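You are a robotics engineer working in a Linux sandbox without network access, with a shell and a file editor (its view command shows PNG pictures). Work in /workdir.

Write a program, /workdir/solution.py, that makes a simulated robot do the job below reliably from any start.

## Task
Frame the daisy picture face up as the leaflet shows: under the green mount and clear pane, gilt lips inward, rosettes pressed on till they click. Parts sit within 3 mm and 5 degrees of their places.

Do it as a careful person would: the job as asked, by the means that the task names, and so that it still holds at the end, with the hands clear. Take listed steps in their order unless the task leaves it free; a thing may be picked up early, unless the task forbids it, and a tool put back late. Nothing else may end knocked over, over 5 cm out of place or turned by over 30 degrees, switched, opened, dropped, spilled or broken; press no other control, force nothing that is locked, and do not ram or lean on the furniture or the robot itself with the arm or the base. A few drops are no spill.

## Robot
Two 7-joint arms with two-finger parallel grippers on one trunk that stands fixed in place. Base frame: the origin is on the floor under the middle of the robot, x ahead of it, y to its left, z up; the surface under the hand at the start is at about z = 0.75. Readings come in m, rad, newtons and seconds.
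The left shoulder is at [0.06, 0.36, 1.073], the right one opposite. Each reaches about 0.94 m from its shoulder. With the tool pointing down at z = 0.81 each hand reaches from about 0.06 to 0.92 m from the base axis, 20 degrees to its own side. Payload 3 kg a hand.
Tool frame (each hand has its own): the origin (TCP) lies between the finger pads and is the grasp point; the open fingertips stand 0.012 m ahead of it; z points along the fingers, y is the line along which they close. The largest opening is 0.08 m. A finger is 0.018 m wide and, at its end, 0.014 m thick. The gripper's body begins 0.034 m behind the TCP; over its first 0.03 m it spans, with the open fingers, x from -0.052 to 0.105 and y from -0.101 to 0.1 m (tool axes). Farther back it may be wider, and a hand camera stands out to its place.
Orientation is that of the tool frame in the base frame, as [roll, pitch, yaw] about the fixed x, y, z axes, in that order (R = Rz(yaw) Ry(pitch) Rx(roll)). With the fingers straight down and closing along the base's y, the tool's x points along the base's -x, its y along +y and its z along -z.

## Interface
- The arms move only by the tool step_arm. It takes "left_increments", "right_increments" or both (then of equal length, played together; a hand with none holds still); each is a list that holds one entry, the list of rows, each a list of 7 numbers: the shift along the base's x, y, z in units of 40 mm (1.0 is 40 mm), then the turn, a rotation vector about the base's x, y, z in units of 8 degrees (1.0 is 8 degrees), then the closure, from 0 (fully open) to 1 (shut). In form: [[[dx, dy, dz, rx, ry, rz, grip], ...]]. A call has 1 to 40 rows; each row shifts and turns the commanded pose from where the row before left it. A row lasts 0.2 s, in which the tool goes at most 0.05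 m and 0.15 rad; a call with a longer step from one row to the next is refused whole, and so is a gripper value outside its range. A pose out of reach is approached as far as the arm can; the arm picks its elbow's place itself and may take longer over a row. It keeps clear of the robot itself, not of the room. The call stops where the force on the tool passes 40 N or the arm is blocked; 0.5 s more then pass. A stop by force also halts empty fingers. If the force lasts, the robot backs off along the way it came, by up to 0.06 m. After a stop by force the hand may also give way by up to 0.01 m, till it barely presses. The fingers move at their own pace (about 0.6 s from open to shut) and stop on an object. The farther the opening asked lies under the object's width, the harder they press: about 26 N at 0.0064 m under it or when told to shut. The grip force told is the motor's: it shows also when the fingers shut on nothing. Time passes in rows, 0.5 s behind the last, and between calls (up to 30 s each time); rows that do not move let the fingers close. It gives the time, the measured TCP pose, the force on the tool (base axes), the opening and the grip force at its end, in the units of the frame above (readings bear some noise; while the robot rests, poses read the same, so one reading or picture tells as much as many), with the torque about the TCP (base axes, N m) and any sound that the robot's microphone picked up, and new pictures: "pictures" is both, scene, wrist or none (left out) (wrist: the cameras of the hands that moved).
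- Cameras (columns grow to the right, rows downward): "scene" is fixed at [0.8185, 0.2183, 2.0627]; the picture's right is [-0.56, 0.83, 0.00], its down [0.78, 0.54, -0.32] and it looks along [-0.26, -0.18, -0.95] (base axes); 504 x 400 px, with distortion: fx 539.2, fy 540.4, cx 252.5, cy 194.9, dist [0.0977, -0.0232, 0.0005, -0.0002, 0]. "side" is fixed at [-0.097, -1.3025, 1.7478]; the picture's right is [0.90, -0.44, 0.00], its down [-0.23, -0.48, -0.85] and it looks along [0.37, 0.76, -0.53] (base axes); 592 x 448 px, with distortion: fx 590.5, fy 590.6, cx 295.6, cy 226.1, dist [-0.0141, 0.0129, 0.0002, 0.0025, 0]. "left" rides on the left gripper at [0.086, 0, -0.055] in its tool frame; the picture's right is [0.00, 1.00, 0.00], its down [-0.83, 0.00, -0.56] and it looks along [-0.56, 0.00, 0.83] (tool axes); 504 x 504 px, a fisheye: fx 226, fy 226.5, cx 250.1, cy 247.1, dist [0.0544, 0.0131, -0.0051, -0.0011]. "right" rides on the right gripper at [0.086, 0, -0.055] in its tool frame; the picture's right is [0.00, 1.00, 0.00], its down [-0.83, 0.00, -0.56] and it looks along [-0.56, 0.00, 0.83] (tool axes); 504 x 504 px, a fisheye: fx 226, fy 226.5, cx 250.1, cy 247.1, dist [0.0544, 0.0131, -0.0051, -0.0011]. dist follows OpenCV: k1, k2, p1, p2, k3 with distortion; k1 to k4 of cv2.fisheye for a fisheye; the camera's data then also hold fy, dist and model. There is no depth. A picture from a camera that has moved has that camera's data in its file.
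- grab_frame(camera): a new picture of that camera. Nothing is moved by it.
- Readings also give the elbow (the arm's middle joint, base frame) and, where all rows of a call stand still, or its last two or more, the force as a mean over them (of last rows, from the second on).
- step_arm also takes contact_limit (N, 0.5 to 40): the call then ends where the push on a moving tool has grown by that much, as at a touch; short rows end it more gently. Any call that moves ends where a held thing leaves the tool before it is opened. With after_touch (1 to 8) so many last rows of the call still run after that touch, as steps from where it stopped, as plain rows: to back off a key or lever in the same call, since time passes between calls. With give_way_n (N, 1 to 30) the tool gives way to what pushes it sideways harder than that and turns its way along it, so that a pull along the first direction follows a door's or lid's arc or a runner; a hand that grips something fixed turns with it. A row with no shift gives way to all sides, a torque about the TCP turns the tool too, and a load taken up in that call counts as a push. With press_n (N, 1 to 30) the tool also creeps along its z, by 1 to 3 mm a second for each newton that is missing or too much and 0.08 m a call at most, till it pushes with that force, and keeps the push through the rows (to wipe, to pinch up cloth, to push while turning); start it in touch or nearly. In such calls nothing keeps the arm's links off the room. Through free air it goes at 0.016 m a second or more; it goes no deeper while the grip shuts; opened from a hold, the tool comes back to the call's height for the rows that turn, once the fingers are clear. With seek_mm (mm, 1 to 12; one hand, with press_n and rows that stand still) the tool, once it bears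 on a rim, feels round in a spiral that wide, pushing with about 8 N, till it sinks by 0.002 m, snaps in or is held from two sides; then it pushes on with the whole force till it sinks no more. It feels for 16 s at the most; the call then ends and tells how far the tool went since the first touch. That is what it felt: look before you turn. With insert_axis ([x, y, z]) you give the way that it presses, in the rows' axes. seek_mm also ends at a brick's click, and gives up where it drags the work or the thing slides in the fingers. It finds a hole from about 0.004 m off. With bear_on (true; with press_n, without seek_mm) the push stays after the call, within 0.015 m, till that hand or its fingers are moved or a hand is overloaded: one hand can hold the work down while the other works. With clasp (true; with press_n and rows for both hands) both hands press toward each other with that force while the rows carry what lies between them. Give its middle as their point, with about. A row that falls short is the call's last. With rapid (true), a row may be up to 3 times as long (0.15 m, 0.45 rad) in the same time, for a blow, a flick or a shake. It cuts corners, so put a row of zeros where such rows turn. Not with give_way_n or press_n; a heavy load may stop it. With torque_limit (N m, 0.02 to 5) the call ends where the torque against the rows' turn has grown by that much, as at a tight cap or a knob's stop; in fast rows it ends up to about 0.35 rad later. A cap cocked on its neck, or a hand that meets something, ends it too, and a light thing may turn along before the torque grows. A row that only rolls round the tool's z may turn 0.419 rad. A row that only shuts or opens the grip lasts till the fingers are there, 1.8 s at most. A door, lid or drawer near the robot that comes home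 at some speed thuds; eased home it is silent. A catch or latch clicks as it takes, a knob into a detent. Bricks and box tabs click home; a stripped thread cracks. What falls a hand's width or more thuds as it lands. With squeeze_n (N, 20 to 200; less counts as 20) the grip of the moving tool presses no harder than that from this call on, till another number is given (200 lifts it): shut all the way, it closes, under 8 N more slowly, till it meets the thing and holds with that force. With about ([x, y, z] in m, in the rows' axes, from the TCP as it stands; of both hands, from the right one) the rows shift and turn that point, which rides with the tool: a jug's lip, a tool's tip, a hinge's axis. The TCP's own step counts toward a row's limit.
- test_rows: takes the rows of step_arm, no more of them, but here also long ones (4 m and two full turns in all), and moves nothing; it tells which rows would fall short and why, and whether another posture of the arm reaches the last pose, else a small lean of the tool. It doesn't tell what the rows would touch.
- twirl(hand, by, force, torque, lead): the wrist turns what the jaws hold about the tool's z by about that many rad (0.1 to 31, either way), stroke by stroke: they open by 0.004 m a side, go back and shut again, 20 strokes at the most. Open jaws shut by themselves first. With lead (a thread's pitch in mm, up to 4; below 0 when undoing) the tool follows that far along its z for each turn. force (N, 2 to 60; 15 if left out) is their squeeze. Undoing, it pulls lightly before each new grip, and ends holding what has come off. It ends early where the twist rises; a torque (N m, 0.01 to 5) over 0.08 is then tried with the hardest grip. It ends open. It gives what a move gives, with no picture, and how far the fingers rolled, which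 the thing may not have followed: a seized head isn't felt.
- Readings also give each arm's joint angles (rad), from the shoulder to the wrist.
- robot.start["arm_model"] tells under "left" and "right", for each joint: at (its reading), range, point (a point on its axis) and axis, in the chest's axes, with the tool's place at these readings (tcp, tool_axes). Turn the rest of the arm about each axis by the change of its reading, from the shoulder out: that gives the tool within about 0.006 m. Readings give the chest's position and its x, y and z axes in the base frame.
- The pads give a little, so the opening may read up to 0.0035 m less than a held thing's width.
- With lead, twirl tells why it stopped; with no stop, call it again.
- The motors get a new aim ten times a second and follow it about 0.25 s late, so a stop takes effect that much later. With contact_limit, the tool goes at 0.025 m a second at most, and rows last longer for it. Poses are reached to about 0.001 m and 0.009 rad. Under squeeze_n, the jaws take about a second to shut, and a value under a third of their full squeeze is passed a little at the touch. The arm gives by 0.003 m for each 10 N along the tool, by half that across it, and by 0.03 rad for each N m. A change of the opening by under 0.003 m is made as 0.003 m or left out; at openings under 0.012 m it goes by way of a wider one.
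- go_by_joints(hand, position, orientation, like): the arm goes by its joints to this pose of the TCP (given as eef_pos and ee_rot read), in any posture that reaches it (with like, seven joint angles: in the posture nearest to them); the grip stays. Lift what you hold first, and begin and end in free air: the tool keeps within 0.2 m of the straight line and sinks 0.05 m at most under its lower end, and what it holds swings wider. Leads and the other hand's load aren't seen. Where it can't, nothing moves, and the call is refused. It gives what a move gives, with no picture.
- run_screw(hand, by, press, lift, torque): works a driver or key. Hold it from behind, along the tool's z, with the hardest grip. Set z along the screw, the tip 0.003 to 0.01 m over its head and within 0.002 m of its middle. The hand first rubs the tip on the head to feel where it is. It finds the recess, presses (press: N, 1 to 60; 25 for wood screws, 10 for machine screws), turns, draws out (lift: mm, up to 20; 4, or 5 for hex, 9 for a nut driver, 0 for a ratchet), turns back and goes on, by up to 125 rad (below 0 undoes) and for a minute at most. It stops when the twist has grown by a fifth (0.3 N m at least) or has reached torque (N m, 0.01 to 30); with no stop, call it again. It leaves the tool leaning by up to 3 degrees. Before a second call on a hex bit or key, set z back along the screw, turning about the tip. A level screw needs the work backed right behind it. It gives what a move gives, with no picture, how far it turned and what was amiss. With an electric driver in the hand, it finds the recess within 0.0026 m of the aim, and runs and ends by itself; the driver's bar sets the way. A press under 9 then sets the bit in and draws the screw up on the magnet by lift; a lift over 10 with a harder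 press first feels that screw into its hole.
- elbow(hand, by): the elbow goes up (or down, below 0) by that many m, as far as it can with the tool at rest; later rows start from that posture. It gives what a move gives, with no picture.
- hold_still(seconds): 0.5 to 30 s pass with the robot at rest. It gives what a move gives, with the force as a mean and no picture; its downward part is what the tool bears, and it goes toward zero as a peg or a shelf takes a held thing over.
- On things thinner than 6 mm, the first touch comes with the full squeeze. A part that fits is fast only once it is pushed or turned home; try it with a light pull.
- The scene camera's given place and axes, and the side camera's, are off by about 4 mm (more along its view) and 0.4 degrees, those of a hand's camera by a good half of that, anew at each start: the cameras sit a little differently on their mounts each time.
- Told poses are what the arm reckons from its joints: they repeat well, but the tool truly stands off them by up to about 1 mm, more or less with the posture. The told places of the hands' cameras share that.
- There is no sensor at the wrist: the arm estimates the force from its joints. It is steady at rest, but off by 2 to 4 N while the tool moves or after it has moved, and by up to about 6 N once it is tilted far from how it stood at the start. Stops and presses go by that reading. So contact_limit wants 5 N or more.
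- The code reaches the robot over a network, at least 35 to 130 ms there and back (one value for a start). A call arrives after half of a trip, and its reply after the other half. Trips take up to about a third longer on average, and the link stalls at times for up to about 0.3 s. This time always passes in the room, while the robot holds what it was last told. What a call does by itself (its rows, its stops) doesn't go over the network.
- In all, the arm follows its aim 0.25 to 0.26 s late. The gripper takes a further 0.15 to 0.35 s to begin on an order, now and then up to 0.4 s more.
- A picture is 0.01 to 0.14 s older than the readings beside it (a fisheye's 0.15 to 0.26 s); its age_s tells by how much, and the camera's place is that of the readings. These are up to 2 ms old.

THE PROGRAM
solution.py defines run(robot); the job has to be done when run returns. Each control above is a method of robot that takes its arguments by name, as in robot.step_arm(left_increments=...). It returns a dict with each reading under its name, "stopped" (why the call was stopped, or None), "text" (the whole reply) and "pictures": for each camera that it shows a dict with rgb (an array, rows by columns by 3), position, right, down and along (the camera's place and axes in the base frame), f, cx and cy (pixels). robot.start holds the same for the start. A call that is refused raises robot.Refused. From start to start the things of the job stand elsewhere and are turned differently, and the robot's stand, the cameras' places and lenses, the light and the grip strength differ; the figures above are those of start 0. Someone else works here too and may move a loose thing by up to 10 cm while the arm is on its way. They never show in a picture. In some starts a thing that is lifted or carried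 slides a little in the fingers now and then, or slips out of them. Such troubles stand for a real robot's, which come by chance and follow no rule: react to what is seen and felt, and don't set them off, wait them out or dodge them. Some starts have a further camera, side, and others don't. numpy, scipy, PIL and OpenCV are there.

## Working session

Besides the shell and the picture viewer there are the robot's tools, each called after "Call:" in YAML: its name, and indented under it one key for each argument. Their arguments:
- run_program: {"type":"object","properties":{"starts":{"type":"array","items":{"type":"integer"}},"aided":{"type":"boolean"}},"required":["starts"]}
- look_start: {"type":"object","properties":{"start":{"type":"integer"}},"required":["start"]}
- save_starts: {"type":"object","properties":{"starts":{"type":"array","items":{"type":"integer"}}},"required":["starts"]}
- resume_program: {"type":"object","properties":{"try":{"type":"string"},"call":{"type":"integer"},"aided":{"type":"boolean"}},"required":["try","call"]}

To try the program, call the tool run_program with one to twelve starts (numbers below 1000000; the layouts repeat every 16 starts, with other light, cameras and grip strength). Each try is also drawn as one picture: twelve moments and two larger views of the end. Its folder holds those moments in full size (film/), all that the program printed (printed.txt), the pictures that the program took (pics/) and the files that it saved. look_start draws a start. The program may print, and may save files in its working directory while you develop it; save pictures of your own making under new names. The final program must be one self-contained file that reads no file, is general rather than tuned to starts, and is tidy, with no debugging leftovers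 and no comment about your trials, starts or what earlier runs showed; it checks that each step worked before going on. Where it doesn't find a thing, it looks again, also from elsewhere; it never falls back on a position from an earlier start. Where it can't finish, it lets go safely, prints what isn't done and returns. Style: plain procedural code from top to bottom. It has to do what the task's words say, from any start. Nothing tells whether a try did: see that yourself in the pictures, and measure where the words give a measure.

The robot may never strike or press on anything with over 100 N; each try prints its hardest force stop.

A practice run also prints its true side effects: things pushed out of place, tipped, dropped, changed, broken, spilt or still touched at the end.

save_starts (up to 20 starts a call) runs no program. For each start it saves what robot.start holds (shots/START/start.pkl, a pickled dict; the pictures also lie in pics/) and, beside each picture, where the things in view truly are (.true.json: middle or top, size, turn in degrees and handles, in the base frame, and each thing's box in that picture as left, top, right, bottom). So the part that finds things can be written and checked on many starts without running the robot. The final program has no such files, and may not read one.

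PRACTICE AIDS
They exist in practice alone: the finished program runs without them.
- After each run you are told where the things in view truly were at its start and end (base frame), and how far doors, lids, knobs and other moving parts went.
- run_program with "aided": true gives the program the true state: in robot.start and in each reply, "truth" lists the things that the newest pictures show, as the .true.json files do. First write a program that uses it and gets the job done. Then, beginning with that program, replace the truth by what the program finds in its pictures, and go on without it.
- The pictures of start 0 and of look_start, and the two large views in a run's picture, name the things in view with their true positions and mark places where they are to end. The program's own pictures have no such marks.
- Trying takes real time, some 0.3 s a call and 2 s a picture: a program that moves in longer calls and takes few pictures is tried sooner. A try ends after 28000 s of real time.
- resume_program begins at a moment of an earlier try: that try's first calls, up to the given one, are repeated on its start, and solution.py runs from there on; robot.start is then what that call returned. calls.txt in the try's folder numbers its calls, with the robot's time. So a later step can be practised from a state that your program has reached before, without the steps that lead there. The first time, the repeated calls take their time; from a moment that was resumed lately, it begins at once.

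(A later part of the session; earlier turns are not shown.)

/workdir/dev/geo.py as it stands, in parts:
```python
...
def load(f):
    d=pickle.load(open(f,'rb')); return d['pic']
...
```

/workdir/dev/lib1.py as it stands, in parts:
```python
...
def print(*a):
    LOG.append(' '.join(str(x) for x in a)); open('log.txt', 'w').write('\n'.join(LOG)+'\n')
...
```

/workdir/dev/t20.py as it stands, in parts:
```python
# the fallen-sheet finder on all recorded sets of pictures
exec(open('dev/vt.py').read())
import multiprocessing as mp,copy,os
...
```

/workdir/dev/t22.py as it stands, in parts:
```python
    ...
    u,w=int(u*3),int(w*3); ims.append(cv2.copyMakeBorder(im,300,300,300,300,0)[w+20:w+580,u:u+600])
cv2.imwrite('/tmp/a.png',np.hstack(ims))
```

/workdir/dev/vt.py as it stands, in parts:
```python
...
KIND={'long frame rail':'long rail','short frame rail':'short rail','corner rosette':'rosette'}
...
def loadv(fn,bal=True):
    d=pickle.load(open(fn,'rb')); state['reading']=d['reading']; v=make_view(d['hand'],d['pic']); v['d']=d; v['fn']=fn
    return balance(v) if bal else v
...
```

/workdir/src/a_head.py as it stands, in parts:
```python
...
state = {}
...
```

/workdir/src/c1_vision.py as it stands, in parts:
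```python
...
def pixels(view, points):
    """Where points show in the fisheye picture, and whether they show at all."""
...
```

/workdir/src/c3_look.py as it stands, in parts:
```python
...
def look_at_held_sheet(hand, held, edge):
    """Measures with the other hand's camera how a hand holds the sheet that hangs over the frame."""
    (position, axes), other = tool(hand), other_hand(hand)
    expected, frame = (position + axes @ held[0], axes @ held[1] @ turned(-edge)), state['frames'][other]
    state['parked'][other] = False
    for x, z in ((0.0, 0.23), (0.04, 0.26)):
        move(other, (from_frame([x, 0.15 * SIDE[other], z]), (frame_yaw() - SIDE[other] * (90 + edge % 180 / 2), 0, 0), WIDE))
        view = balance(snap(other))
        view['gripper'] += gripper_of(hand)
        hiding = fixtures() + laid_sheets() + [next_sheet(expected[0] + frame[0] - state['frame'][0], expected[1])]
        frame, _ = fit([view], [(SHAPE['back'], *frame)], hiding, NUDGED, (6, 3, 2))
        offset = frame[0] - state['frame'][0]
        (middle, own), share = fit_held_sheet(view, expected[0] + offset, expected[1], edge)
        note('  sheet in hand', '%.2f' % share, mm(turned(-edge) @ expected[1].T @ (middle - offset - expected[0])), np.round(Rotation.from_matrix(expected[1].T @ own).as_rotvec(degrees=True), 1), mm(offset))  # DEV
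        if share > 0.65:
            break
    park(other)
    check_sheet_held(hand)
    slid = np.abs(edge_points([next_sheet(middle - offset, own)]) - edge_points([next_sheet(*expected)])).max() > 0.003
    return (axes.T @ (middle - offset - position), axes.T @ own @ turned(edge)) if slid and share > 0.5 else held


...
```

Call:
run_program:
  starts: [0,1,2,3,4,5,6,7]
  aided: true

```text
start 0: the program ran to its end; ended at 2172 s after 1107 calls; force stops 1, the hardest at 42 N; side effects: none; picture: runs/044_start0/film.png
truly, at the start (base frame, m): frame back middle [0.625, -0.03, 0.775], turned -90.0 degrees; finished daisy picture middle [0.615, 0.169, 0.851], turned 90.0 degrees; window mount middle [0.615, 0.224, 0.851], turned -90.0 degrees; acrylic pane middle [0.615, 0.269, 0.851], turned 90.0 degrees; long frame rail middle [0.68, -0.265, 0.769], turned -90.0 degrees; long frame rail middle [0.518, -0.358, 0.769], turned 176.0 degrees; short frame rail middle [0.563, -0.221, 0.769], turned -100.0 degrees; short frame rail middle [0.515, -0.265, 0.769], turned -90.0 degrees; corner rosette middle [0.446, 0.095, 0.763], turned -108.0 degrees; corner rosette middle [0.447, -0.065, 0.764], turned 141.0 degrees; corner rosette middle [0.634, -0.236, 0.768], turned 4.0 degrees; corner rosette middle [0.467, -0.182, 0.768], turned 103.0 degrees; framing drawing board middle [0.715, -0.03, 0.773], turned -90.0 degrees; leaflet middle [0.872, -0.03, 0.895], turned -90.0 degrees
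truly, at the end (base frame, m): frame back middle [0.623, -0.039, 0.783], turned -74.0 degrees; finished daisy picture middle [0.623, -0.039, 0.777], turned -74.0 degrees; window mount middle [0.623, -0.039, 0.779], turned -74.0 degrees; acrylic pane middle [0.622, -0.039, 0.781], turned -74.0 degrees; long frame rail middle [0.69, -0.02, 0.783], turned -74.0 degrees; long frame rail middle [0.556, -0.058, 0.783], turned 106.0 degrees; short frame rail middle [0.648, -0.125, 0.783], turned -164.0 degrees; short frame rail middle [0.598, 0.046, 0.783], turned 15.0 degrees; corner rosette middle [0.532, 0.028, 0.796], turned -103.0 degrees; corner rosette middle [0.579, -0.115, 0.8], turned 94.0 degrees; corner rosette middle [0.715, -0.106, 0.796], turned 13.0 degrees; corner rosette middle [0.581, -0.144, 0.796], turned 108.0 degrees
truly, parts that move: teal gift box left front ear turns from 90 (shut) to 0 (open) degrees: 0 at the start, 0 to 0 on the way, 0 at the end
Setback: the rosette is not down on its seat
Setback: the rosette does not go on
Setback: the rosette does not go on
Setback: the right hand was stopped: stopped in row 2 (right hand): the force on the tool passed its limit at 42 N (the readings are from after the stop); the commanded pose is now the measured one
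Setback: the rosette does not go on
Setback: the fingers met something beside the rosette
Setback: the rosette does not go on
Not put in place: rosette, rosette

start 1: the program ran to its end; ended at 2024 s after 1084 calls; force stops 0; side effects: none; picture: runs/044_start1/film.png
truly, at the start (base frame, m): frame back middle [0.525, 0.02, 0.775], turned -90.0 degrees; finished daisy picture middle [0.515, 0.219, 0.851], turned 90.0 degrees; window mount middle [0.515, 0.274, 0.851], turned -90.0 degrees; acrylic pane middle [0.515, 0.319, 0.851], turned 90.0 degrees; long frame rail middle [0.649, -0.228, 0.769], turned 171.0 degrees; long frame rail middle [0.545, -0.119, 0.769], turned 4.0 degrees; short frame rail middle [0.47, -0.215, 0.769], turned -90.0 degrees; short frame rail middle [0.381, -0.194, 0.769], turned 125.0 degrees; corner rosette middle [0.365, 0.166, 0.768], turned 109.0 degrees; corner rosette middle [0.349, 0.069, 0.765], turned -86.0 degrees; corner rosette middle [0.367, -0.007, 0.768], turned -172.0 degrees; corner rosette middle [0.375, -0.075, 0.768], turned -132.0 degrees; framing drawing board middle [0.615, 0.02, 0.773], turned -90.0 degrees; leaflet middle [0.772, 0.02, 0.895], turned -90.0 degrees
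truly, at the end (base frame, m): frame back middle [0.533, 0.013, 0.781], turned -95.0 degrees; finished daisy picture middle [0.533, 0.014, 0.775], turned -95.0 degrees; window mount middle [0.533, 0.014, 0.777], turned -95.0 degrees; acrylic pane middle [0.534, 0.014, 0.779], turned -95.0 degrees; long frame rail middle [0.602, 0.008, 0.781], turned -95.0 degrees; long frame rail middle [0.464, 0.019, 0.781], turned 85.0 degrees; short frame rail middle [0.526, -0.075, 0.776], turned 175.0 degrees; short frame rail middle [0.541, 0.102, 0.786], turned -5.0 degrees; corner rosette middle [0.514, 0.071, 0.789], turned 104.0 degrees; corner rosette middle [0.486, 0.083, 0.809], turned -75.0 degrees; corner rosette middle [0.487, 0.085, 0.798], turned -164.0 degrees; corner rosette middle [0.456, -0.071, 0.789], turned -118.0 degrees; daisy card set middle [0.64, -0.657, 0.759], turned -93.0 degrees; teal gift box left front ear middle [0.659, -0.759, 0.751], turned to 0.0 degrees (shut 90.0, open 0.0)
truly, parts that move: teal gift box left front ear turns from 90 (shut) to 0 (open) degrees: 0 at the start, 0 to 0 on the way, 0 at the end
Setback: the long rail is not where it was seen
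Setback: the part slipped out of the fingers
Setback: the rosette does not go on
Setback: the rosette does not go on
Setback: the rosette does not show in the fingers
Setback: the rosette does not show in the fingers
Setback: the rosette does not show in the fingers
Setback: the rosette does not go on
Not put in place: rosette, rosette, rosette

start 2: the program ran to its end; ended at 1864 s after 946 calls; force stops 0; side effects: none; picture: runs/044_start2/film.png
truly, at the start (base frame, m): frame back middle [0.625, 0.07, 0.775], turned -90.0 degrees; finished daisy picture middle [0.615, 0.269, 0.851], turned 90.0 degrees; window mount middle [0.615, 0.324, 0.851], turned -90.0 degrees; acrylic pane middle [0.615, 0.369, 0.851], turned 90.0 degrees; long frame rail middle [0.758, -0.207, 0.769], turned 10.0 degrees; long frame rail middle [0.625, -0.165, 0.769], turned -90.0 degrees; short frame rail middle [0.57, -0.165, 0.769], turned -90.0 degrees; short frame rail middle [0.499, -0.224, 0.769], turned -69.0 degrees; corner rosette middle [0.496, 0.241, 0.768], turned 113.0 degrees; corner rosette middle [0.495, -0.019, 0.768], turned -104.0 degrees; corner rosette middle [0.464, 0.048, 0.768], turned 47.0 degrees; corner rosette middle [0.676, -0.108, 0.768], turned 127.0 degrees; framing drawing board middle [0.715, 0.07, 0.773], turned -90.0 degrees; leaflet middle [0.872, 0.07, 0.895], turned -90.0 degrees
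truly, at the end (base frame, m): frame back middle [0.624, 0.07, 0.775], turned -90.0 degrees; finished daisy picture middle [0.624, 0.069, 0.769], turned -90.0 degrees; window mount middle [0.624, 0.069, 0.771], turned -90.0 degrees; acrylic pane middle [0.624, 0.069, 0.773], turned -90.0 degrees; long frame rail middle [0.555, 0.069, 0.775], turned 90.0 degrees; long frame rail middle [0.693, 0.07, 0.775], turned -90.0 degrees; short frame rail middle [0.625, -0.019, 0.775], turned -180.0 degrees; short frame rail middle [0.624, 0.159, 0.775], turned 0.0 degrees; corner rosette middle [0.496, 0.24, 0.768], turned 113.0 degrees; corner rosette middle [0.501, -0.019, 0.768], turned -68.0 degrees; corner rosette middle [0.464, 0.047, 0.768], turned 47.0 degrees; corner rosette middle [0.676, -0.109, 0.768], turned 127.0 degrees
truly, parts that move: teal gift box left front ear turns from 90 (shut) to 0 (open) degrees: 0 at the start, 0 to 0 on the way, 0 at the end
Setback: there is no way to take a long rail
Setback: there is no way to take a long rail
Setback: there is no way to take a long rail
Setback: there is no way to take a long rail
Setback: the rosette does not go on
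Setback: the rosette does not go on
Setback: the rosette does not go on
Setback: the left hand did not reach its place
Setback: the left hand did not reach its place
Not put in place: rosette, rosette, rosette, rosette

start 3: the program ran to its end; ended at 1706 s after 768 calls; force stops 0; side effects: none; picture: runs/044_start3/film.png
truly, at the start (base frame, m): frame back middle [0.525, 0.07, 0.775], turned -90.0 degrees; finished daisy picture middle [0.515, 0.268, 0.851], turned 90.0 degrees; window mount middle [0.515, 0.324, 0.851], turned -90.0 degrees; acrylic pane middle [0.515, 0.368, 0.851], turned 90.0 degrees; long frame rail middle [0.628, -0.239, 0.769], turned 20.0 degrees; long frame rail middle [0.525, -0.165, 0.769], turned -90.0 degrees; short frame rail middle [0.457, -0.152, 0.769], turned -124.0 degrees; short frame rail middle [0.361, -0.208, 0.769], turned 107.0 degrees; corner rosette middle [0.396, 0.233, 0.768], turned 26.0 degrees; corner rosette middle [0.384, -0.022, 0.768], turned -180.0 degrees; corner rosette middle [0.464, -0.067, 0.768], turned 86.0 degrees; corner rosette middle [0.347, -0.114, 0.763], turned -151.0 degrees; leaflet middle [0.772, 0.07, 0.895], turned -90.0 degrees; framing drawing board middle [0.615, 0.07, 0.773], turned -90.0 degrees
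truly, at the end (base frame, m): frame back middle [0.525, 0.07, 0.775], turned -89.0 degrees; finished daisy picture middle [0.524, 0.069, 0.769], turned -89.0 degrees; window mount middle [0.524, 0.069, 0.771], turned -89.0 degrees; acrylic pane middle [0.525, 0.069, 0.773], turned -89.0 degrees; long frame rail middle [0.456, 0.069, 0.775], turned 90.0 degrees; long frame rail middle [0.628, 0.069, 0.769], turned -91.0 degrees; short frame rail middle [0.457, -0.152, 0.769], turned -124.0 degrees; short frame rail middle [0.361, -0.208, 0.769], turned 107.0 degrees; corner rosette middle [0.396, 0.233, 0.768], turned 26.0 degrees; corner rosette middle [0.384, -0.022, 0.768], turned -180.0 degrees; corner rosette middle [0.464, -0.067, 0.768], turned 86.0 degrees; corner rosette middle [0.347, -0.114, 0.763], turned -152.0 degrees; daisy card set middle [0.64, -0.607, 0.759], turned -93.0 degrees; teal gift box left front ear middle [0.659, -0.71, 0.751], turned to 0.0 degrees (shut 90.0, open 0.0); red paint tin middle [0.74, -0.607, 0.76], turned -87.0 degrees
truly, parts that move: teal gift box left front ear turns from 90 (shut) to 0 (open) degrees: 0 at the start, 0 to 0 on the way, 0 at the end
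Setback: there is no way to take a long rail
Setback: there is no way to take a long rail
Setback: there is no way to take a long rail
Setback: there is no way to take a long rail
Setback: there is no way to take a long rail
Setback: there is no way to take a long rail
Setback: there is no way to take a long rail
Setback: there is no way to take a long rail
Setback: there is no way to take a long rail
Setback: there is no way to take a long rail
Setback: there is no way to take a long rail
Setback: there is no way to take a long rail
Setback: there is no way to take a long rail
Not put in place: long rail, short rail, short rail, rosette, rosette, rosette, rosette

start 4: the program ran to its end; ended at 1640 s after 765 calls; force stops 0; side effects: none; picture: runs/044_start4/film.png
truly, at the start (base frame, m): frame back middle [0.575, -0.08, 0.775], turned -90.0 degrees; finished daisy picture middle [0.565, 0.119, 0.851], turned 90.0 degrees; window mount middle [0.565, 0.174, 0.851], turned -90.0 degrees; acrylic pane middle [0.565, 0.219, 0.851], turned 90.0 degrees; long frame rail middle [0.645, -0.342, 0.769], turned 94.0 degrees; long frame rail middle [0.565, -0.342, 0.769], turned 88.0 degrees; short frame rail middle [0.514, -0.298, 0.769], turned -77.0 degrees; short frame rail middle [0.465, -0.315, 0.769], turned -90.0 degrees; corner rosette middle [0.461, 0.282, 0.756], turned -51.0 degrees; corner rosette middle [0.434, -0.06, 0.768], turned -176.0 degrees; corner rosette middle [0.417, -0.321, 0.768], turned 166.0 degrees; corner rosette middle [0.398, -0.123, 0.764], turned 106.0 degrees; framing drawing board middle [0.665, -0.08, 0.773], turned -90.0 degrees; leaflet middle [0.822, -0.08, 0.895], turned -90.0 degrees
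truly, at the end (base frame, m): frame back middle [0.575, -0.08, 0.775], turned -90.0 degrees; finished daisy picture middle [0.575, -0.081, 0.769], turned -90.0 degrees; window mount middle [0.576, -0.081, 0.771], turned -90.0 degrees; acrylic pane middle [0.575, -0.081, 0.773], turned -90.0 degrees; long frame rail middle [0.608, -0.282, 0.77], turned 94.0 degrees; long frame rail middle [0.506, -0.08, 0.775], turned 90.0 degrees; short frame rail middle [0.514, -0.298, 0.769], turned -77.0 degrees; short frame rail middle [0.465, -0.315, 0.769], turned -90.0 degrees; corner rosette middle [0.461, 0.282, 0.756], turned -51.0 degrees; corner rosette middle [0.434, -0.06, 0.768], turned -176.0 degrees; corner rosette middle [0.417, -0.321, 0.768], turned 166.0 degrees; corner rosette middle [0.398, -0.123, 0.764], turned 106.0 degrees
truly, parts that move: teal gift box left front ear turns from 90 (shut) to 0 (open) degrees: 0 at the start, 0 to 0 on the way, 0 at the end
Setback: there is no way to take a long rail
Setback: there is no way to take a long rail
Setback: there is no way to take a long rail
Setback: there is no way to take a long rail
Setback: there is no way to take a long rail
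Setback: there is no way to take a long rail
Setback: there is no way to take a long rail
Setback: there is no way to take a long rail
Setback: there is no way to take a long rail
Setback: there is no way to take a long rail
Setback: there is no way to take a long rail
Setback: there is no way to take a long rail
Setback: there is no way to take a long rail
Not put in place: long rail, short rail, short rail, rosette, rosette, rosette, rosette

start 5: the program ran to its end; ended at 1581 s after 891 calls; force stops 0; side effects: none; picture: runs/044_start5/film.png
truly, at the start (base frame, m): frame back middle [0.625, -0.08, 0.775], turned -90.0 degrees; finished daisy picture middle [0.615, 0.119, 0.851], turned 90.0 degrees; window mount middle [0.615, 0.174, 0.851], turned -90.0 degrees; acrylic pane middle [0.615, 0.219, 0.851], turned 90.0 degrees; long frame rail middle [0.693, -0.289, 0.769], turned -104.0 degrees; long frame rail middle [0.628, -0.387, 0.769], turned -83.0 degrees; short frame rail middle [0.568, -0.394, 0.769], turned 100.0 degrees; short frame rail middle [0.496, -0.359, 0.769], turned -116.0 degrees; corner rosette middle [0.649, 0.28, 0.756], turned 25.0 degrees; corner rosette middle [0.449, -0.2, 0.765], turned -2.0 degrees; corner rosette middle [0.512, -0.192, 0.768], turned 90.0 degrees; corner rosette middle [0.557, -0.25, 0.768], turned 162.0 degrees; framing drawing board middle [0.715, -0.08, 0.773], turned -90.0 degrees; leaflet middle [0.872, -0.08, 0.895], turned -90.0 degrees
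truly, at the end (base frame, m): frame back middle [0.624, -0.08, 0.775], turned -89.0 degrees; finished daisy picture middle [0.624, -0.08, 0.769], turned -89.0 degrees; window mount middle [0.624, -0.08, 0.771], turned -89.0 degrees; acrylic pane middle [0.624, -0.08, 0.773], turned -89.0 degrees; long frame rail middle [0.693, -0.079, 0.775], turned -90.0 degrees; long frame rail middle [0.556, -0.08, 0.775], turned 91.0 degrees; short frame rail middle [0.694, 0.069, 0.769], turned 0.0 degrees; short frame rail middle [0.625, -0.168, 0.775], turned -179.0 degrees; corner rosette middle [0.649, 0.28, 0.756], turned 25.0 degrees; corner rosette middle [0.448, -0.2, 0.765], turned -3.0 degrees; corner rosette middle [0.512, -0.192, 0.768], turned 90.0 degrees; corner rosette middle [0.556, -0.25, 0.768], turned 162.0 degrees
truly, parts that move: teal gift box left front ear turns from 90 (shut) to 0 (open) degrees: 0 at the start, 0 to 0 on the way, 0 at the end
Setback: the long rail is not where it was seen
Setback: the fingers did not shut on the short rail
Setback: the short rail is not down on its seat
Setback: the short rail is not down on its seat
Setback: the short rail does not go on
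Setback: the short rail is not where it was seen
Setback: the short rail is not where it was seen
Setback: the right hand did not reach its place
Setback: the left hand did not reach its place
Setback: the left hand did not reach its place
Not put in place: short rail, rosette, rosette, rosette, rosette

start 6: the program ran to its end; ended at 1735 s after 891 calls; force stops 0; side effects: none; picture: runs/044_start6/film.png
truly, at the start (base frame, m): frame back middle [0.525, 0.07, 0.775], turned -90.0 degrees; finished daisy picture middle [0.515, 0.269, 0.851], turned 90.0 degrees; window mount middle [0.515, 0.324, 0.851], turned -90.0 degrees; acrylic pane middle [0.515, 0.369, 0.851], turned 90.0 degrees; long frame rail middle [0.638, -0.241, 0.769], turned 76.0 degrees; long frame rail middle [0.525, -0.165, 0.769], turned -90.0 degrees; short frame rail middle [0.47, -0.165, 0.769], turned -90.0 degrees; short frame rail middle [0.415, -0.165, 0.769], turned -90.0 degrees; corner rosette middle [0.654, 0.416, 0.756], turned -40.0 degrees; corner rosette middle [0.391, 0.102, 0.768], turned -90.0 degrees; corner rosette middle [0.356, 0.029, 0.768], turned 116.0 degrees; corner rosette middle [0.382, -0.064, 0.768], turned -60.0 degrees; leaflet middle [0.772, 0.07, 0.895], turned -90.0 degrees; framing drawing board middle [0.615, 0.07, 0.773], turned -90.0 degrees
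truly, at the end (base frame, m): frame back middle [0.525, 0.07, 0.775], turned -89.0 degrees; finished daisy picture middle [0.525, 0.069, 0.769], turned -90.0 degrees; window mount middle [0.525, 0.07, 0.771], turned -89.0 degrees; acrylic pane middle [0.525, 0.069, 0.773], turned -90.0 degrees; long frame rail middle [0.457, 0.07, 0.775], turned 91.0 degrees; long frame rail middle [0.594, 0.07, 0.775], turned -90.0 degrees; short frame rail middle [0.526, -0.019, 0.775], turned -179.0 degrees; short frame rail middle [0.435, -0.085, 0.77], turned -87.0 degrees; corner rosette middle [0.654, 0.416, 0.756], turned -40.0 degrees; corner rosette middle [0.391, 0.102, 0.768], turned -90.0 degrees; corner rosette middle [0.356, 0.029, 0.768], turned 116.0 degrees; corner rosette middle [0.382, -0.064, 0.768], turned -60.0 degrees; daisy card set middle [0.64, -0.607, 0.759], turned -93.0 degrees; teal gift box left front ear middle [0.659, -0.709, 0.751], turned to 0.0 degrees (shut 90.0, open 0.0)
truly, parts that move: teal gift box left front ear turns from 90 (shut) to 0 (open) degrees: 0 at the start, 0 to 0 on the way, 0 at the end
Setback: the long rail is not where it was seen
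Setback: the short rail is not where it was seen
Setback: the short rail is not where it was seen
Setback: the short rail is not where it was seen
Setback: the short rail is not where it was seen
Setback: the short rail is not where it was seen
Setback: the short rail is not where it was seen
Setback: the short rail is not where it was seen
Setback: the short rail is not where it was seen
Setback: the short rail is not where it was seen
Not put in place: short rail, rosette, rosette, rosette, rosette

start 7: the program ran to its end; ended at 1352 s after 770 calls; force stops 0; side effects: none; picture: runs/044_start7/film.png
truly, at the start (base frame, m): frame back middle [0.475, -0.03, 0.775], turned -90.0 degrees; finished daisy picture middle [0.465, 0.169, 0.851], turned 90.0 degrees; window mount middle [0.465, 0.224, 0.851], turned -90.0 degrees; acrylic pane middle [0.465, 0.269, 0.851], turned 90.0 degrees; long frame rail middle [0.585, -0.311, 0.769], turned 95.0 degrees; long frame rail middle [0.475, -0.265, 0.769], turned -90.0 degrees; short frame rail middle [0.42, -0.265, 0.769], turned -90.0 degrees; short frame rail middle [0.326, -0.27, 0.769], turned 123.0 degrees; corner rosette middle [0.508, 0.116, 0.768], turned 94.0 degrees; corner rosette middle [0.298, 0.03, 0.764], turned -90.0 degrees; corner rosette middle [0.341, -0.061, 0.768], turned -90.0 degrees; corner rosette middle [0.368, -0.358, 0.768], turned -138.0 degrees; framing drawing board middle [0.565, -0.03, 0.773], turned -90.0 degrees; leaflet middle [0.722, -0.03, 0.895], turned -90.0 degrees
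truly, at the end (base frame, m): frame back middle [0.474, -0.031, 0.775], turned -89.0 degrees; finished daisy picture middle [0.474, -0.032, 0.769], turned -89.0 degrees; window mount middle [0.474, -0.032, 0.771], turned -89.0 degrees; acrylic pane middle [0.474, -0.031, 0.773], turned -89.0 degrees; long frame rail middle [0.405, -0.031, 0.775], turned 91.0 degrees; long frame rail middle [0.543, -0.031, 0.775], turned -89.0 degrees; short frame rail middle [0.475, -0.12, 0.775], turned -179.0 degrees; short frame rail middle [0.473, 0.058, 0.775], turned 1.0 degrees; corner rosette middle [0.542, 0.059, 0.789], turned 51.0 degrees; corner rosette middle [0.403, 0.058, 0.789], turned -91.0 degrees; corner rosette middle [0.405, -0.121, 0.789], turned -89.0 degrees; corner rosette middle [0.544, -0.12, 0.789], turned -91.0 degrees; daisy card set middle [0.59, -0.707, 0.759], turned -93.0 degrees; red paint tin middle [0.69, -0.707, 0.76], turned -87.0 degrees; teal gift box left front ear middle [0.609, -0.809, 0.751], turned to 0.0 degrees (shut 90.0, open 0.0)
truly, parts that move: teal gift box left front ear turns from 90 (shut) to 0 (open) degrees: 0 at the start, 0 to 0 on the way, 0 at the end
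The picture is framed.
```

```bash
cd /workdir && for r in 0 1 2 3 4 5 6 7; do echo "== $r"; grep -h "DROPPED" runs/044_start$r/log.txt | cut -c1-150 | sed 's/array(//g; s/  */ /g'; done
```

```text
== 0
 348.4 DROPPED long rail at [ 70. -10. 46.] -> ([69., 0., 7.]), -90.0, 0)
 468.2 DROPPED long rail at [ 20. -89. 52.] -> ([ 25., -80., 14.]), -134.0, 9)
 600.1 DROPPED short rail at [ -27. -133. 46.] -> ([ -36., -145., 6.]), -133.0, 4)
 726.7 DROPPED short rail at [-49. -54. 46.] -> ([-57., -89., 20.]), -60.0, 0)
 863.9 DROPPED rosette at [-69. -90. 54.] -> ([-71., -88., 22.]), 93.0, 0)
1003.5 DROPPED rosette at [-136. -30. 55.] -> ([-112., -35., -1.]), 100.0, 0)
1313.1 DROPPED rosette at [-110. -90. 63.] -> ([-110., -90., -0.]), 132.0, 0)
== 1
 338.2 DROPPED long rail at [ 21. -90. 48.] -> ([ 30., -80., 14.]), -123.0, 41)
 521.4 DROPPED long rail at [ 10. -150. 51.] -> ([ 7., -153., 1.]), 179.0, 43)
 750.7 DROPPED short rail at [ -24. -156. 47.] -> ([ -30., -171., 0.]), -124.0, 0)
 865.9 DROPPED short rail at [-50. -13. 48.] -> ([-63., -38., 20.]), 43.0, 0)
 979.5 DROPPED rosette at [-90. -91. 53.] -> ([-149., -95., -1.]), -132.0, 0)
1106.1 DROPPED rosette at [-71. 90. 53.] -> ([-127., 85., -0.]), 98.0, 180)
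== 2
 339.4 DROPPED long rail at [ 11. -105. 47.] -> ([ -2., -186., 0.]), -92.0, 0)
 771.2 DROPPED long rail at [70. -0. 46.] -> ([68., 1., 6.]), -89.0, 0)
1019.8 DROPPED short rail at [ -28. -161. 47.] -> ([ -36., -177., -0.]), -113.0, 0)
1139.2 DROPPED short rail at [ -90. -179. 47.] -> ([ -98., -231., -0.]), -70.0, 0)
1275.9 DROPPED rosette at [-70. -90. 54.] -> ([-129., -88., -1.]), -85.0, 180)
== 3
 346.8 DROPPED long rail at [69. -1. 47.] -> ([102., -0., 0.]), -91.0, 180)
== 4
 350.7 DROPPED long rail at [ -24. -130. 48.] -> ([ 31., -201., 1.]), 94.0, 43)
== 5
 392.0 DROPPED long rail at [ 17. -64. 47.] -> ([ 16., -148., 8.]), -92.0, 12)
 513.8 DROPPED long rail at [ 19. -149. 47.] -> ([ 18., -146., 7.]), -116.0, 5)
 664.5 DROPPED short rail at [ -5. -107. 46.] -> ([ -17., -148., 1.]), 169.0, 43)
 835.7 DROPPED short rail at [ -14. -149. 53.] -> ([ -14., -151., 11.]), -112.0, 39)
== 6
 435.9 DROPPED long rail at [ 20. -21. 47.] -> ([ 16., -87., 12.]), -91.0, 9)
 553.7 DROPPED long rail at [69. -0. 60.] -> ([66., 0., 11.]), -88.0, 6)
 744.8 DROPPED short rail at [ -40. -193. 46.] -> ([ -56., -235., 0.]), -90.0, 0)
 870.2 DROPPED short rail at [ -70. -117. 47.] -> ([ -91., -156., 1.]), -87.0, 43)
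== 7
 357.8 DROPPED long rail at [70. 1. 47.] -> ([25., -0., 12.]), -90.0, 0)
 491.6 DROPPED long rail at [ -3. -209. 47.] -> ([ 17., -276., -0.]), 95.0, 0)
 612.0 DROPPED short rail at [ -39. -192. 47.] -> ([ -56., -236., 1.]), -90.0, 0)
 750.7 DROPPED short rail at [-68. -60. 47.] -> ([-107., -76., -0.]), 83.0, 0)
 875.1 DROPPED rosette at [20. 90. 54.] -> ([ 22., 128., -0.]), 94.0, 0)
 996.5 DROPPED rosette at [-70. -90. 54.] -> ([-118., -46., -0.]), -90.0, 0)
1125.2 DROPPED rosette at [ -34. -189. 54.] -> ([ -52., -257., -0.]), -106.0, 0)
1250.9 DROPPED rosette at [-136. 70. 54.] -> ([-121., 69., 1.]), -91.0, 0)
```

```bash
cd /workdir && show(){ grep -v "  free\|dropped')\|refused" runs/044_start$1/log.txt | awk -v a=$2 -v b=$3 '{ if ($1+0>0) t=$1+0; if (t>=a && t<=b) print }' | cut -c1-150; }; grep -n "RAISE" runs/044_start0/log.txt | grep -v dropped | head -3; grep -n "RAISE" runs/044_start1/log.txt | grep -v dropped | head -4; grep -n "RAISE" runs/044_start2/log.txt | grep -v dropped | head -9
```

```text
183:1100.5 RAISE put_on Setback('the rosette is not down on its seat')
232:1474.3 RAISE put_on Setback('the rosette does not go on')
255:1627.0 RAISE put_on Setback('the rosette does not go on')
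67: 445.7 RAISE look_at_part Setback('the long rail is not where it was seen')
104: 629.4 RAISE move Setback('the part slipped out of the fingers')
222:1256.9 RAISE put_on Setback('the rosette does not go on')
246:1404.2 RAISE put_on Setback('the rosette does not go on')
72: 514.0 RAISE next_step Setback('there is no way to take a long rail')
82: 596.0 RAISE next_step Setback('there is no way to take a long rail')
92: 691.4 RAISE next_step Setback('there is no way to take a long rail')
119: 810.3 RAISE next_step Setback('there is no way to take a long rail')
222:1469.3 RAISE put_on Setback('the rosette does not go on')
247:1629.1 RAISE put_on Setback('the rosette does not go on')
272:1795.8 RAISE put_on Setback('the rosette does not go on')
275:1834.0 RAISE move Setback('the left hand did not reach its place')
277:1859.8 RAISE move Setback('the left hand did not reach its place')
```

```bash
cd /workdir && cat > dev/show.sh <<'EOF'
grep -v "  free\|dropped')\|refused\|follow" runs/$1/log.txt | awk -v a=$2 -v b=$3 '{ if ($1+0>0) t=$1+0; if (t>=a && t<=b) print }' | sed 's/array(//g; s/  */ /g' | cut -c1-140
EOF
sh dev/show.sh 044_start0 860 1330; echo ======; sh dev/show.sh 044_start2 339 830
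```

```text
 863.9 DROPPED rosette at [-69. -90. 54.] -> ([-71., -88., 22.]), 93.0, 0)
 910.7 survey 
 rosette [8.8, -205.4, 0.0] yaw -0 lean 0 sh 0.99 
 rosette [-178.0, -34.8, -4.4] yaw -180 lean 42 sh 0.98 
 rosette [-178.6, 125.5, -5.5] yaw -180 lean 37 sh 0.95 
 rosette [-69.8, -89.7, 21.6] yaw -91 lean 5 sh 0.82
 928.0 close right rosette [8.6, -205.2, -0.0] yaw -0 lean 0 sh 1.00
 928.0 PLAN put_on right rosette (0.07, -0.09, 0.021, 0) [0.0, 0.0, 8.5] 30 15
 943.4 held [0.2, -0.5, 8.3] vs plan [0.2, -0.5, 0.0] [-0. -0. 0.]
 953.4 TEXT play ['the right tool went since the first touch: [-0.0001, 0.0003, -0.0016]', 'heard: snap', 'stopped in row 5 (right hand): it
 965.5 felt -1.5
 980.9 close left rosette [-177.1, -34.2, -5.4] yaw -180 lean 44 sh 0.99
 987.1 close left rosette [-68.1, -89.0, 19.4] yaw -91 lean 0 sh 0.80
 987.1 PLAN lay_down left rosette None [-6.0, -0.0, 1.9] 0 0
1003.5 DROPPED rosette at [-136. -30. 55.] -> ([-112., -35., -1.]), 100.0, 0)
1046.1 survey 
 rosette [-113.0, -36.8, -0.0] yaw 0 lean 0 sh 0.98 
 rosette [-178.7, 125.5, -6.4] yaw -180 lean 37 sh 0.95 
 rosette [-69.3, -89.4, 20.7] yaw 91 lean 2 sh 0.83
1070.0 close left rosette [-111.9, -36.4, -0.0] yaw 0 lean 0 sh 1.00
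1070.0 PLAN put_on left rosette (-0.07, -0.09, 0.021, 0) [0.0, 0.0, 8.5] 195 30
1084.3 held [-0.1, 0.7, 8.6] vs plan [-0.1, 0.7, -0.2] [-0. 0. 0.]
1087.6 TEXT play ['heard: snap']
1089.2 touch press_rosette [-0.5, -0.3, 13.8] [-1.2, -0.5, 2.5]
1100.5 felt 11.2
1100.5 RAISE put_on Setback('the rosette is not down on its seat')
1188.7 survey 
 rosette [-178.9, 125.0, -5.4] yaw -180 lean 36 sh 0.95 
 rosette [-69.7, -90.0, 19.0] yaw -94 lean 15 sh 0.77 
 rosette [-72.1, -89.2, 31.0] yaw -0 lean 0 sh 0.58
1213.3 close left rosette [-179.0, 125.2, -4.7] yaw -180 lean 34 sh 0.90
1213.3 PLAN lay_down left rosette None [-6.0, -0.0, 1.4] -180 0
1232.2 touch set_down [-0.1, -0.2, 2.6] [-0.5, -0.6, 1.0]
1248.2 close left rosette [-127.5, 129.4, -0.0] yaw -180 lean 0 sh 0.98
1248.2 PLAN put_on left rosette (-0.07, 0.09, 0.021, 0) [0.0, 0.0, 8.5] 45 0
1262.9 held [0.0, -0.5, 8.5] vs plan [0.0, -0.5, -0.3] [-0. -0. -0.]
1267.5 touch press_rosette [-0.1, -0.6, 4.9] [-0.4, -0.2, 0.2]
1276.3 TEXT play ['the left tool went since the first touch: [-0.0033, -0.0016, -0.0025]', 'heard: snap', 'stopped in row 5 (left hand): it 
1288.2 felt -0.4
1297.0 close left rosette [-70.7, -90.2, 30.8] yaw -0 lean 0 sh 0.90
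1297.0 PLAN lay_down left rosette None [0.0, 0.0, 11.4] 0 0
1313.1 DROPPED rosette at [-110. -90. 63.] -> ([-110., -90., -0.]), 132.0, 0)
======
 339.4 DROPPED long rail at [ 11. -105. 47.] -> ([ -2., -186., 0.]), -92.0, 0)
 421.3 survey 
 long rail [134.4, -277.1, 1.0] yaw -170 lean 0 sh 0.82 
 short rail [-54.4, -234.4, 1.0] yaw 90 lean 0 sh 0.90 
 short rail [-125.3, -293.2, 1.0] yaw 111 lean 0 sh 0.90 
 rosette [51.6, -177.8, -0.0] yaw -0 lean 0 sh 0.95 
 rosette [-128.8, -87.9, 0.0] yaw -0 lean 0 sh 0.85 
 rosette [-159.9, -20.8, 0.0] yaw 0 lean 0 sh 0.84 
 rosette [-129.3, 171.9, 0.0] yaw -0 lean 0 sh 0.81
 453.6 close right long rail [137.2, -275.2, 1.0] yaw -170 lean 0 sh 0.88
 453.6 PLAN put_on right long rail (-0.069, 0, 0.007, -90) [-9.9, -1.8, 7.5] 10 80
 476.5 held [-9.1, -0.8, 7.7] vs plan [1.0, -0.8, -0.5] [179.9 0.2 -0. ]
 486.4 touch lower_rail [0.3, 2.2, 3.2] [-0.5, 4.8, 0.8]
 488.2 touch lower_rail [0.2, 2.2, 3.6] [-0.6, 4.3, -0.1]
 490.9 held [-8.9, -0.8, 7.9] vs plan [1.2, -0.8, -0.3] [180. 0.5 -0. ]
 501.0 touch lower_rail [0.2, 1.8, 2.5] [-1.0, 6.7, 0.1]
 514.0 felt -0.4
 514.0 RAISE next_step Setback('there is no way to take a long rail')
 596.0 survey 
 short rail [-128.2, -292.1, 1.0] yaw 111 lean 0 sh 0.92 
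 short rail [-56.7, -234.2, 1.0] yaw 90 lean 0 sh 0.89 
 rosette [49.9, -178.9, -0.0] yaw 0 lean 0 sh 0.91 
 rosette [-159.5, -19.4, -0.0] yaw -0 lean 0 sh 0.86 
 rosette [-126.6, 173.1, -0.0] yaw -0 lean 0 sh 0.84 
 rosette [-129.2, -86.8, -0.0] yaw 0 lean 0 sh 0.83
 596.0 RAISE next_step Setback('there is no way to take a long rail')
 691.4 survey 
 short rail [-128.1, -292.2, 1.0] yaw 111 lean 0 sh 0.93 
 short rail [-56.5, -234.3, 1.0] yaw 90 lean 0 sh 0.91 
 rosette [50.0, -178.9, -0.0] yaw 0 lean 0 sh 0.91 
 rosette [-159.2, -19.1, -0.0] yaw -0 lean 0 sh 0.89 
 rosette [-129.0, -86.8, -0.0] yaw 0 lean 0 sh 0.85 
 rosette [-126.3, 173.1, -0.0] yaw -0 lean 0 sh 0.83
 691.4 RAISE next_step Setback('there is no way to take a long rail')
 742.9 survey 
 long rail [-2.4, -186.3, 1.0] yaw 89 lean 0 sh 0.81 
 short rail [-57.0, -234.0, 1.0] yaw 90 lean 0 sh 0.97 
 short rail [-128.4, -292.0, 1.0] yaw 111 lean 0 sh 0.97 
 rosette [49.3, -178.2, -0.0] yaw 0 lean 0 sh 0.95 
 rosette [-130.1, -87.2, -0.0] yaw 0 lean 0 sh 0.86 
 rosette [-128.5, 173.1, -0.0] yaw 0 lean 0 sh 0.85 
 rosette [-161.7, -19.1, 0.0] yaw 0 lean 0 sh 0.75
 755.5 close right long rail [-2.0, -186.5, 1.0] yaw 88 lean 0 sh 1.00
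 755.5 PLAN put_on right long rail (0.069, 0, 0.007, 90) [0.0, 0.0, 7.5] 88 2
 771.2 DROPPED long rail at [70. -0. 46.] -> ([68., 1., 6.]), -89.0, 0)
 810.3 survey 
 long rail [71.2, 0.4, 3.5] yaw 91 lean 0 sh 0.60 
 short rail [-128.6, -292.1, 1.0] yaw 111 lean 0 sh 0.97 
 short rail [36.0, 246.6, 1.0] yaw 85 lean 0 sh 0.96 
 rosette [49.4, -178.4, -0.0] yaw 0 lean 0 sh 0.93 
 rosette [-128.3, 173.1, -0.0] yaw 0 lean 0 sh 0.86 
 rosette [-130.1, -87.1, -0.0] yaw -0 lean 0 sh 0.85 
 rosette [-161.5, -19.2, -0.0] yaw 0 lean 0 sh 0.76
 810.3 RAISE next_step Setback('there is no way to take a long rail')
```

```bash
cd /workdir && sh dev/show.sh 044_start4 350 440 | grep -v rosette; echo ====; sh dev/show.sh 044_start6 870 1010 | grep -v rosette; echo ====; sh dev/show.sh 044_start3 346 440 | grep -v rosette; echo ===;  sh dev/show.sh 044_start5 664 1400 | grep -v "rosette\|survey" | head -48; grep follow runs/044_start2/log.txt | sed -n 4,12p
```

```text
 350.7 DROPPED long rail at [ -24. -130. 48.] -> ([ 31., -201., 1.]), 94.0, 43)
 432.4 survey 
 long rail [-10.7, -261.0, 1.0] yaw -92 lean 0 sh 0.89 
 short rail [-61.4, -216.7, 1.0] yaw 103 lean 0 sh 0.94 
 short rail [-110.5, -233.6, 1.0] yaw 90 lean 0 sh 0.88 
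====
 870.2 DROPPED short rail at [ -70. -117. 47.] -> ([ -91., -156., 1.]), -87.0, 43)
 909.5 survey 
 short rail [33.3, 243.4, 14.2] yaw 85 lean 8 sh 0.76 
 931.7 RAISE look_at_part Setback('the short rail is not where it was seen')
====
 346.8 DROPPED long rail at [69. -1. 47.] -> ([102., -0., 0.]), -91.0, 180)
 430.9 survey 
 long rail [101.2, -308.3, 1.0] yaw -160 lean 0 sh 0.95 
 short rail [-69.8, -220.5, 1.0] yaw 56 lean 0 sh 0.97 
 short rail [-166.0, -276.0, 1.0] yaw -73 lean 0 sh 0.88 
===
 664.5 DROPPED short rail at [ -5. -107. 46.] -> ([ -17., -148., 1.]), 169.0, 43)
 short rail [-128.7, -278.6, 1.0] yaw 64 lean 0 sh 0.96 
 short rail [-17.7, -148.7, 1.3] yaw -11 lean 43 sh 0.72 
 775.0 close right short rail [-128.6, -277.9, 1.0] yaw 64 lean 0 sh 0.96
 775.0 PLAN put_on right short rail (0, -0.089, 0.007, 0) [0.0, 0.0, 7.5] 64 -64
 790.3 held [0.6, 0.1, 7.8] vs plan [0.6, 0.1, 0.6] [-0. -0.3 0. ]
 812.2 felt -0.1
 819.0 close right short rail [-16.8, -149.2, 0.5] yaw -11 lean 34 sh 0.61
 819.0 PLAN lay_down right short rail None [0.0, 0.0, 7.0] -11 161
 835.7 DROPPED short rail at [ -14. -149. 53.] -> ([ -14., -151., 11.]), -112.0, 39)
 short rail [-14.3, -150.0, 10.2] yaw 68 lean 25 sh 0.70 
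 887.0 close right short rail [-13.0, -150.7, 10.8] yaw 68 lean 32 sh 0.78
 887.0 PLAN lay_down right short rail None [0.0, 0.0, -3.3] 68 82
 898.8 RAISE lay_down Setback('the fingers did not shut on the short rail')
 short rail [-8.4, -160.1, 1.0] yaw -120 lean 0 sh 0.60 
 950.8 close right short rail [-8.6, -160.4, 1.2] yaw -119 lean 10 sh 0.65
 950.8 PLAN put_on right short rail (0, 0.089, 0.007, 180) [0.0, 0.0, 6.3] 61 -61
 967.0 held [0.8, -0.6, 2.4] vs plan [0.8, -0.6, -4.5] [179.9 4.3 8.3]
 989.4 felt 8.1
 989.4 RAISE put_on Setback('the short rail is not down on its seat')
 short rail [0.1, 91.3, 13.2] yaw -180 lean 20 sh 0.78 
1055.3 close left short rail [-1.7, 91.5, 9.9] yaw -180 lean 15 sh 0.70
1055.3 PLAN lay_down left short rail None [0.0, 0.0, 10.6] -180 179
1086.6 close left short rail [67.2, 149.9, 1.0] yaw -1 lean 0 sh 0.72
1086.6 PLAN put_on left short rail (0, 0.089, 0.007, 180) [0.0, 0.0, 7.5] -1 -179
1103.9 held [-0.5, -0.2, 9.8] vs plan [-0.5, -0.2, 2.6] [0.5 1.8 0. ]
1114.6 touch lower_rail [1.1, 0.1, 4.8] [0.8, 0.4, 0.2]
1116.4 touch lower_rail [0.4, 0.0, 4.5] [0.6, 0.6, -0.4]
1119.0 held [-0.2, -0.2, 10.0] vs plan [-0.2, -0.2, 2.8] [0.5 1.4 0. ]
1129.5 touch lower_rail [0.3, -0.2, 5.5] [0.5, 0.4, 0.0]
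1131.2 touch lower_rail [0.1, -0.6, 5.7] [1.2, 0.6, -0.1]
1133.8 held [-1.0, 0.4, 14.3] vs plan [-1.0, 0.4, 7.1] [0.8 1.9 0. ]
1156.8 felt 8.7
1156.8 RAISE put_on Setback('the short rail is not down on its seat')
 short rail [-0.2, 87.0, 12.0] yaw 180 lean 26 sh 0.83 
1224.5 close left short rail [-1.8, 85.7, 9.8] yaw 180 lean 0 sh 0.75
1244.2 close right short rail [0.0, 85.7, 9.4] yaw 180 lean 0 sh 0.79
1251.4 PLAN lay_down left short rail None [0.0, 0.0, 11.1] 180 -180
1288.4 close left short rail [68.7, 149.3, 1.0] yaw -0 lean 0 sh 0.70
1288.4 PLAN put_on left short rail (0, 0.089, 0.007, 180) [0.0, 0.0, 7.5] 0 180
1307.3 held [0.1, -0.5, 8.2] vs plan [0.1, -0.5, 0.7] [ 0. -0.5 -0. ]
1317.7 touch lower_rail [0.3, 0.5, 4.0] [1.3, 0.1, 0.1]
1319.4 touch lower_rail [0.3, 0.0, 3.8] [2.0, 0.0, -0.9]
1322.5 held [0.0, -0.7, 8.6] vs plan [0.0, -0.7, 1.1] [-0. 0.1 -0. ]
1333.4 touch lower_rail [1.1, 0.4, 3.9] [5.4, 0.4, 0.2]
1335.2 touch lower_rail [1.1, 0.5, 3.9] [5.7, -0.5, 0.1]
1338.3 held [-0.2, -0.9, 8.1] vs plan [-0.2, -0.9, 0.6] [-0.2 0.5 -0. ]
1348.5 touch lower_rail [0.6, 0.2, 4.6] [1.2, 1.5, -0.6]
 349.1   follow [0.4, -0.3, -0.0] -0.01 159
 351.9   follow [-0.3, 0.1, 0.0] -0.01 156
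 476.5   follow [0.2, 0.2, 0.3] -0.16 70
 490.9   follow [-0.9, 0.0, 0.3] 0.49 76
 526.7   follow [-0.1, -1.2, -0.0] 0.78 323
 529.6   follow [0.2, 0.1, -0.0] 0.79 316
 617.6   follow [-0.3, -0.0, -0.0] 0.76 325
 620.7   follow [0.1, 0.0, -0.0] 0.80 317
 713.0   follow [-0.1, -0.1, -0.0] 0.80 322
```

```bash
cd /workdir && cat > dev/t23.py <<'EOF'
# crops of parts that are not upright, from the nearest pictures
exec(open('dev/vt.py').read())
import copy
ims=[];seen=[]
for run in sorted(glob.glob('runs/044_*')):
    best={}
    for f in sorted(glob.glob(run+'/*.pkl')):
        if not any(k in f for k in ('survey','look_at_part')): continue
        d=pickle.load(open(f,'rb'))
        for t in d['truth'] or []:
            if t['name'] in KIND and t['tilt']>(30 if 'rail' in t['name'] else 60):
                dist=np.linalg.norm(np.array(t['centre'])-d['pic']['position']); k=(t['name'],'survey' in f,*np.round(np.array(t['centre'])[:2]/0.02))
                if k not in best or dist<best[k][0]: best[k]=(dist,f,t)
    for k,(dist,f,t) in best.items():
        d=pickle.load(open(f,'rb')); state.update(copy.deepcopy(d['state'])); v=loadv(f)
        u,w,_=pixels(v,np.array(t['centre'])); h=int(226*(0.085 if 'rail' in t['name'] else 0.04)/dist)
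        im=cv2.copyMakeBorder(np.ascontiguousarray(v['picture']['rgb'][:,:,::-1]),200,200,200,200,0)[int(w)+200-h:int(w)+200+h,int(u)+200-h:int(u)+200+h]
        im=cv2.resize(im,(240,240),interpolation=cv2.INTER_CUBIC); cv2.putText(im,'%s %s t%d'%(run[14:],f.split('/')[-1][:9],t['tilt']),(2,12),0,0.45,(0,255,255)); ims.append(im)
print(len(ims)); ims=ims[:24]; ims+=[ims[0]*0]*(-len(ims)%6)
cv2.imwrite('/tmp/a.png',np.vstack([np.hstack(ims[i:i+6]) for i in range(0,len(ims),6)]))
EOF
python3 dev/t23.py
```

```text
32
```

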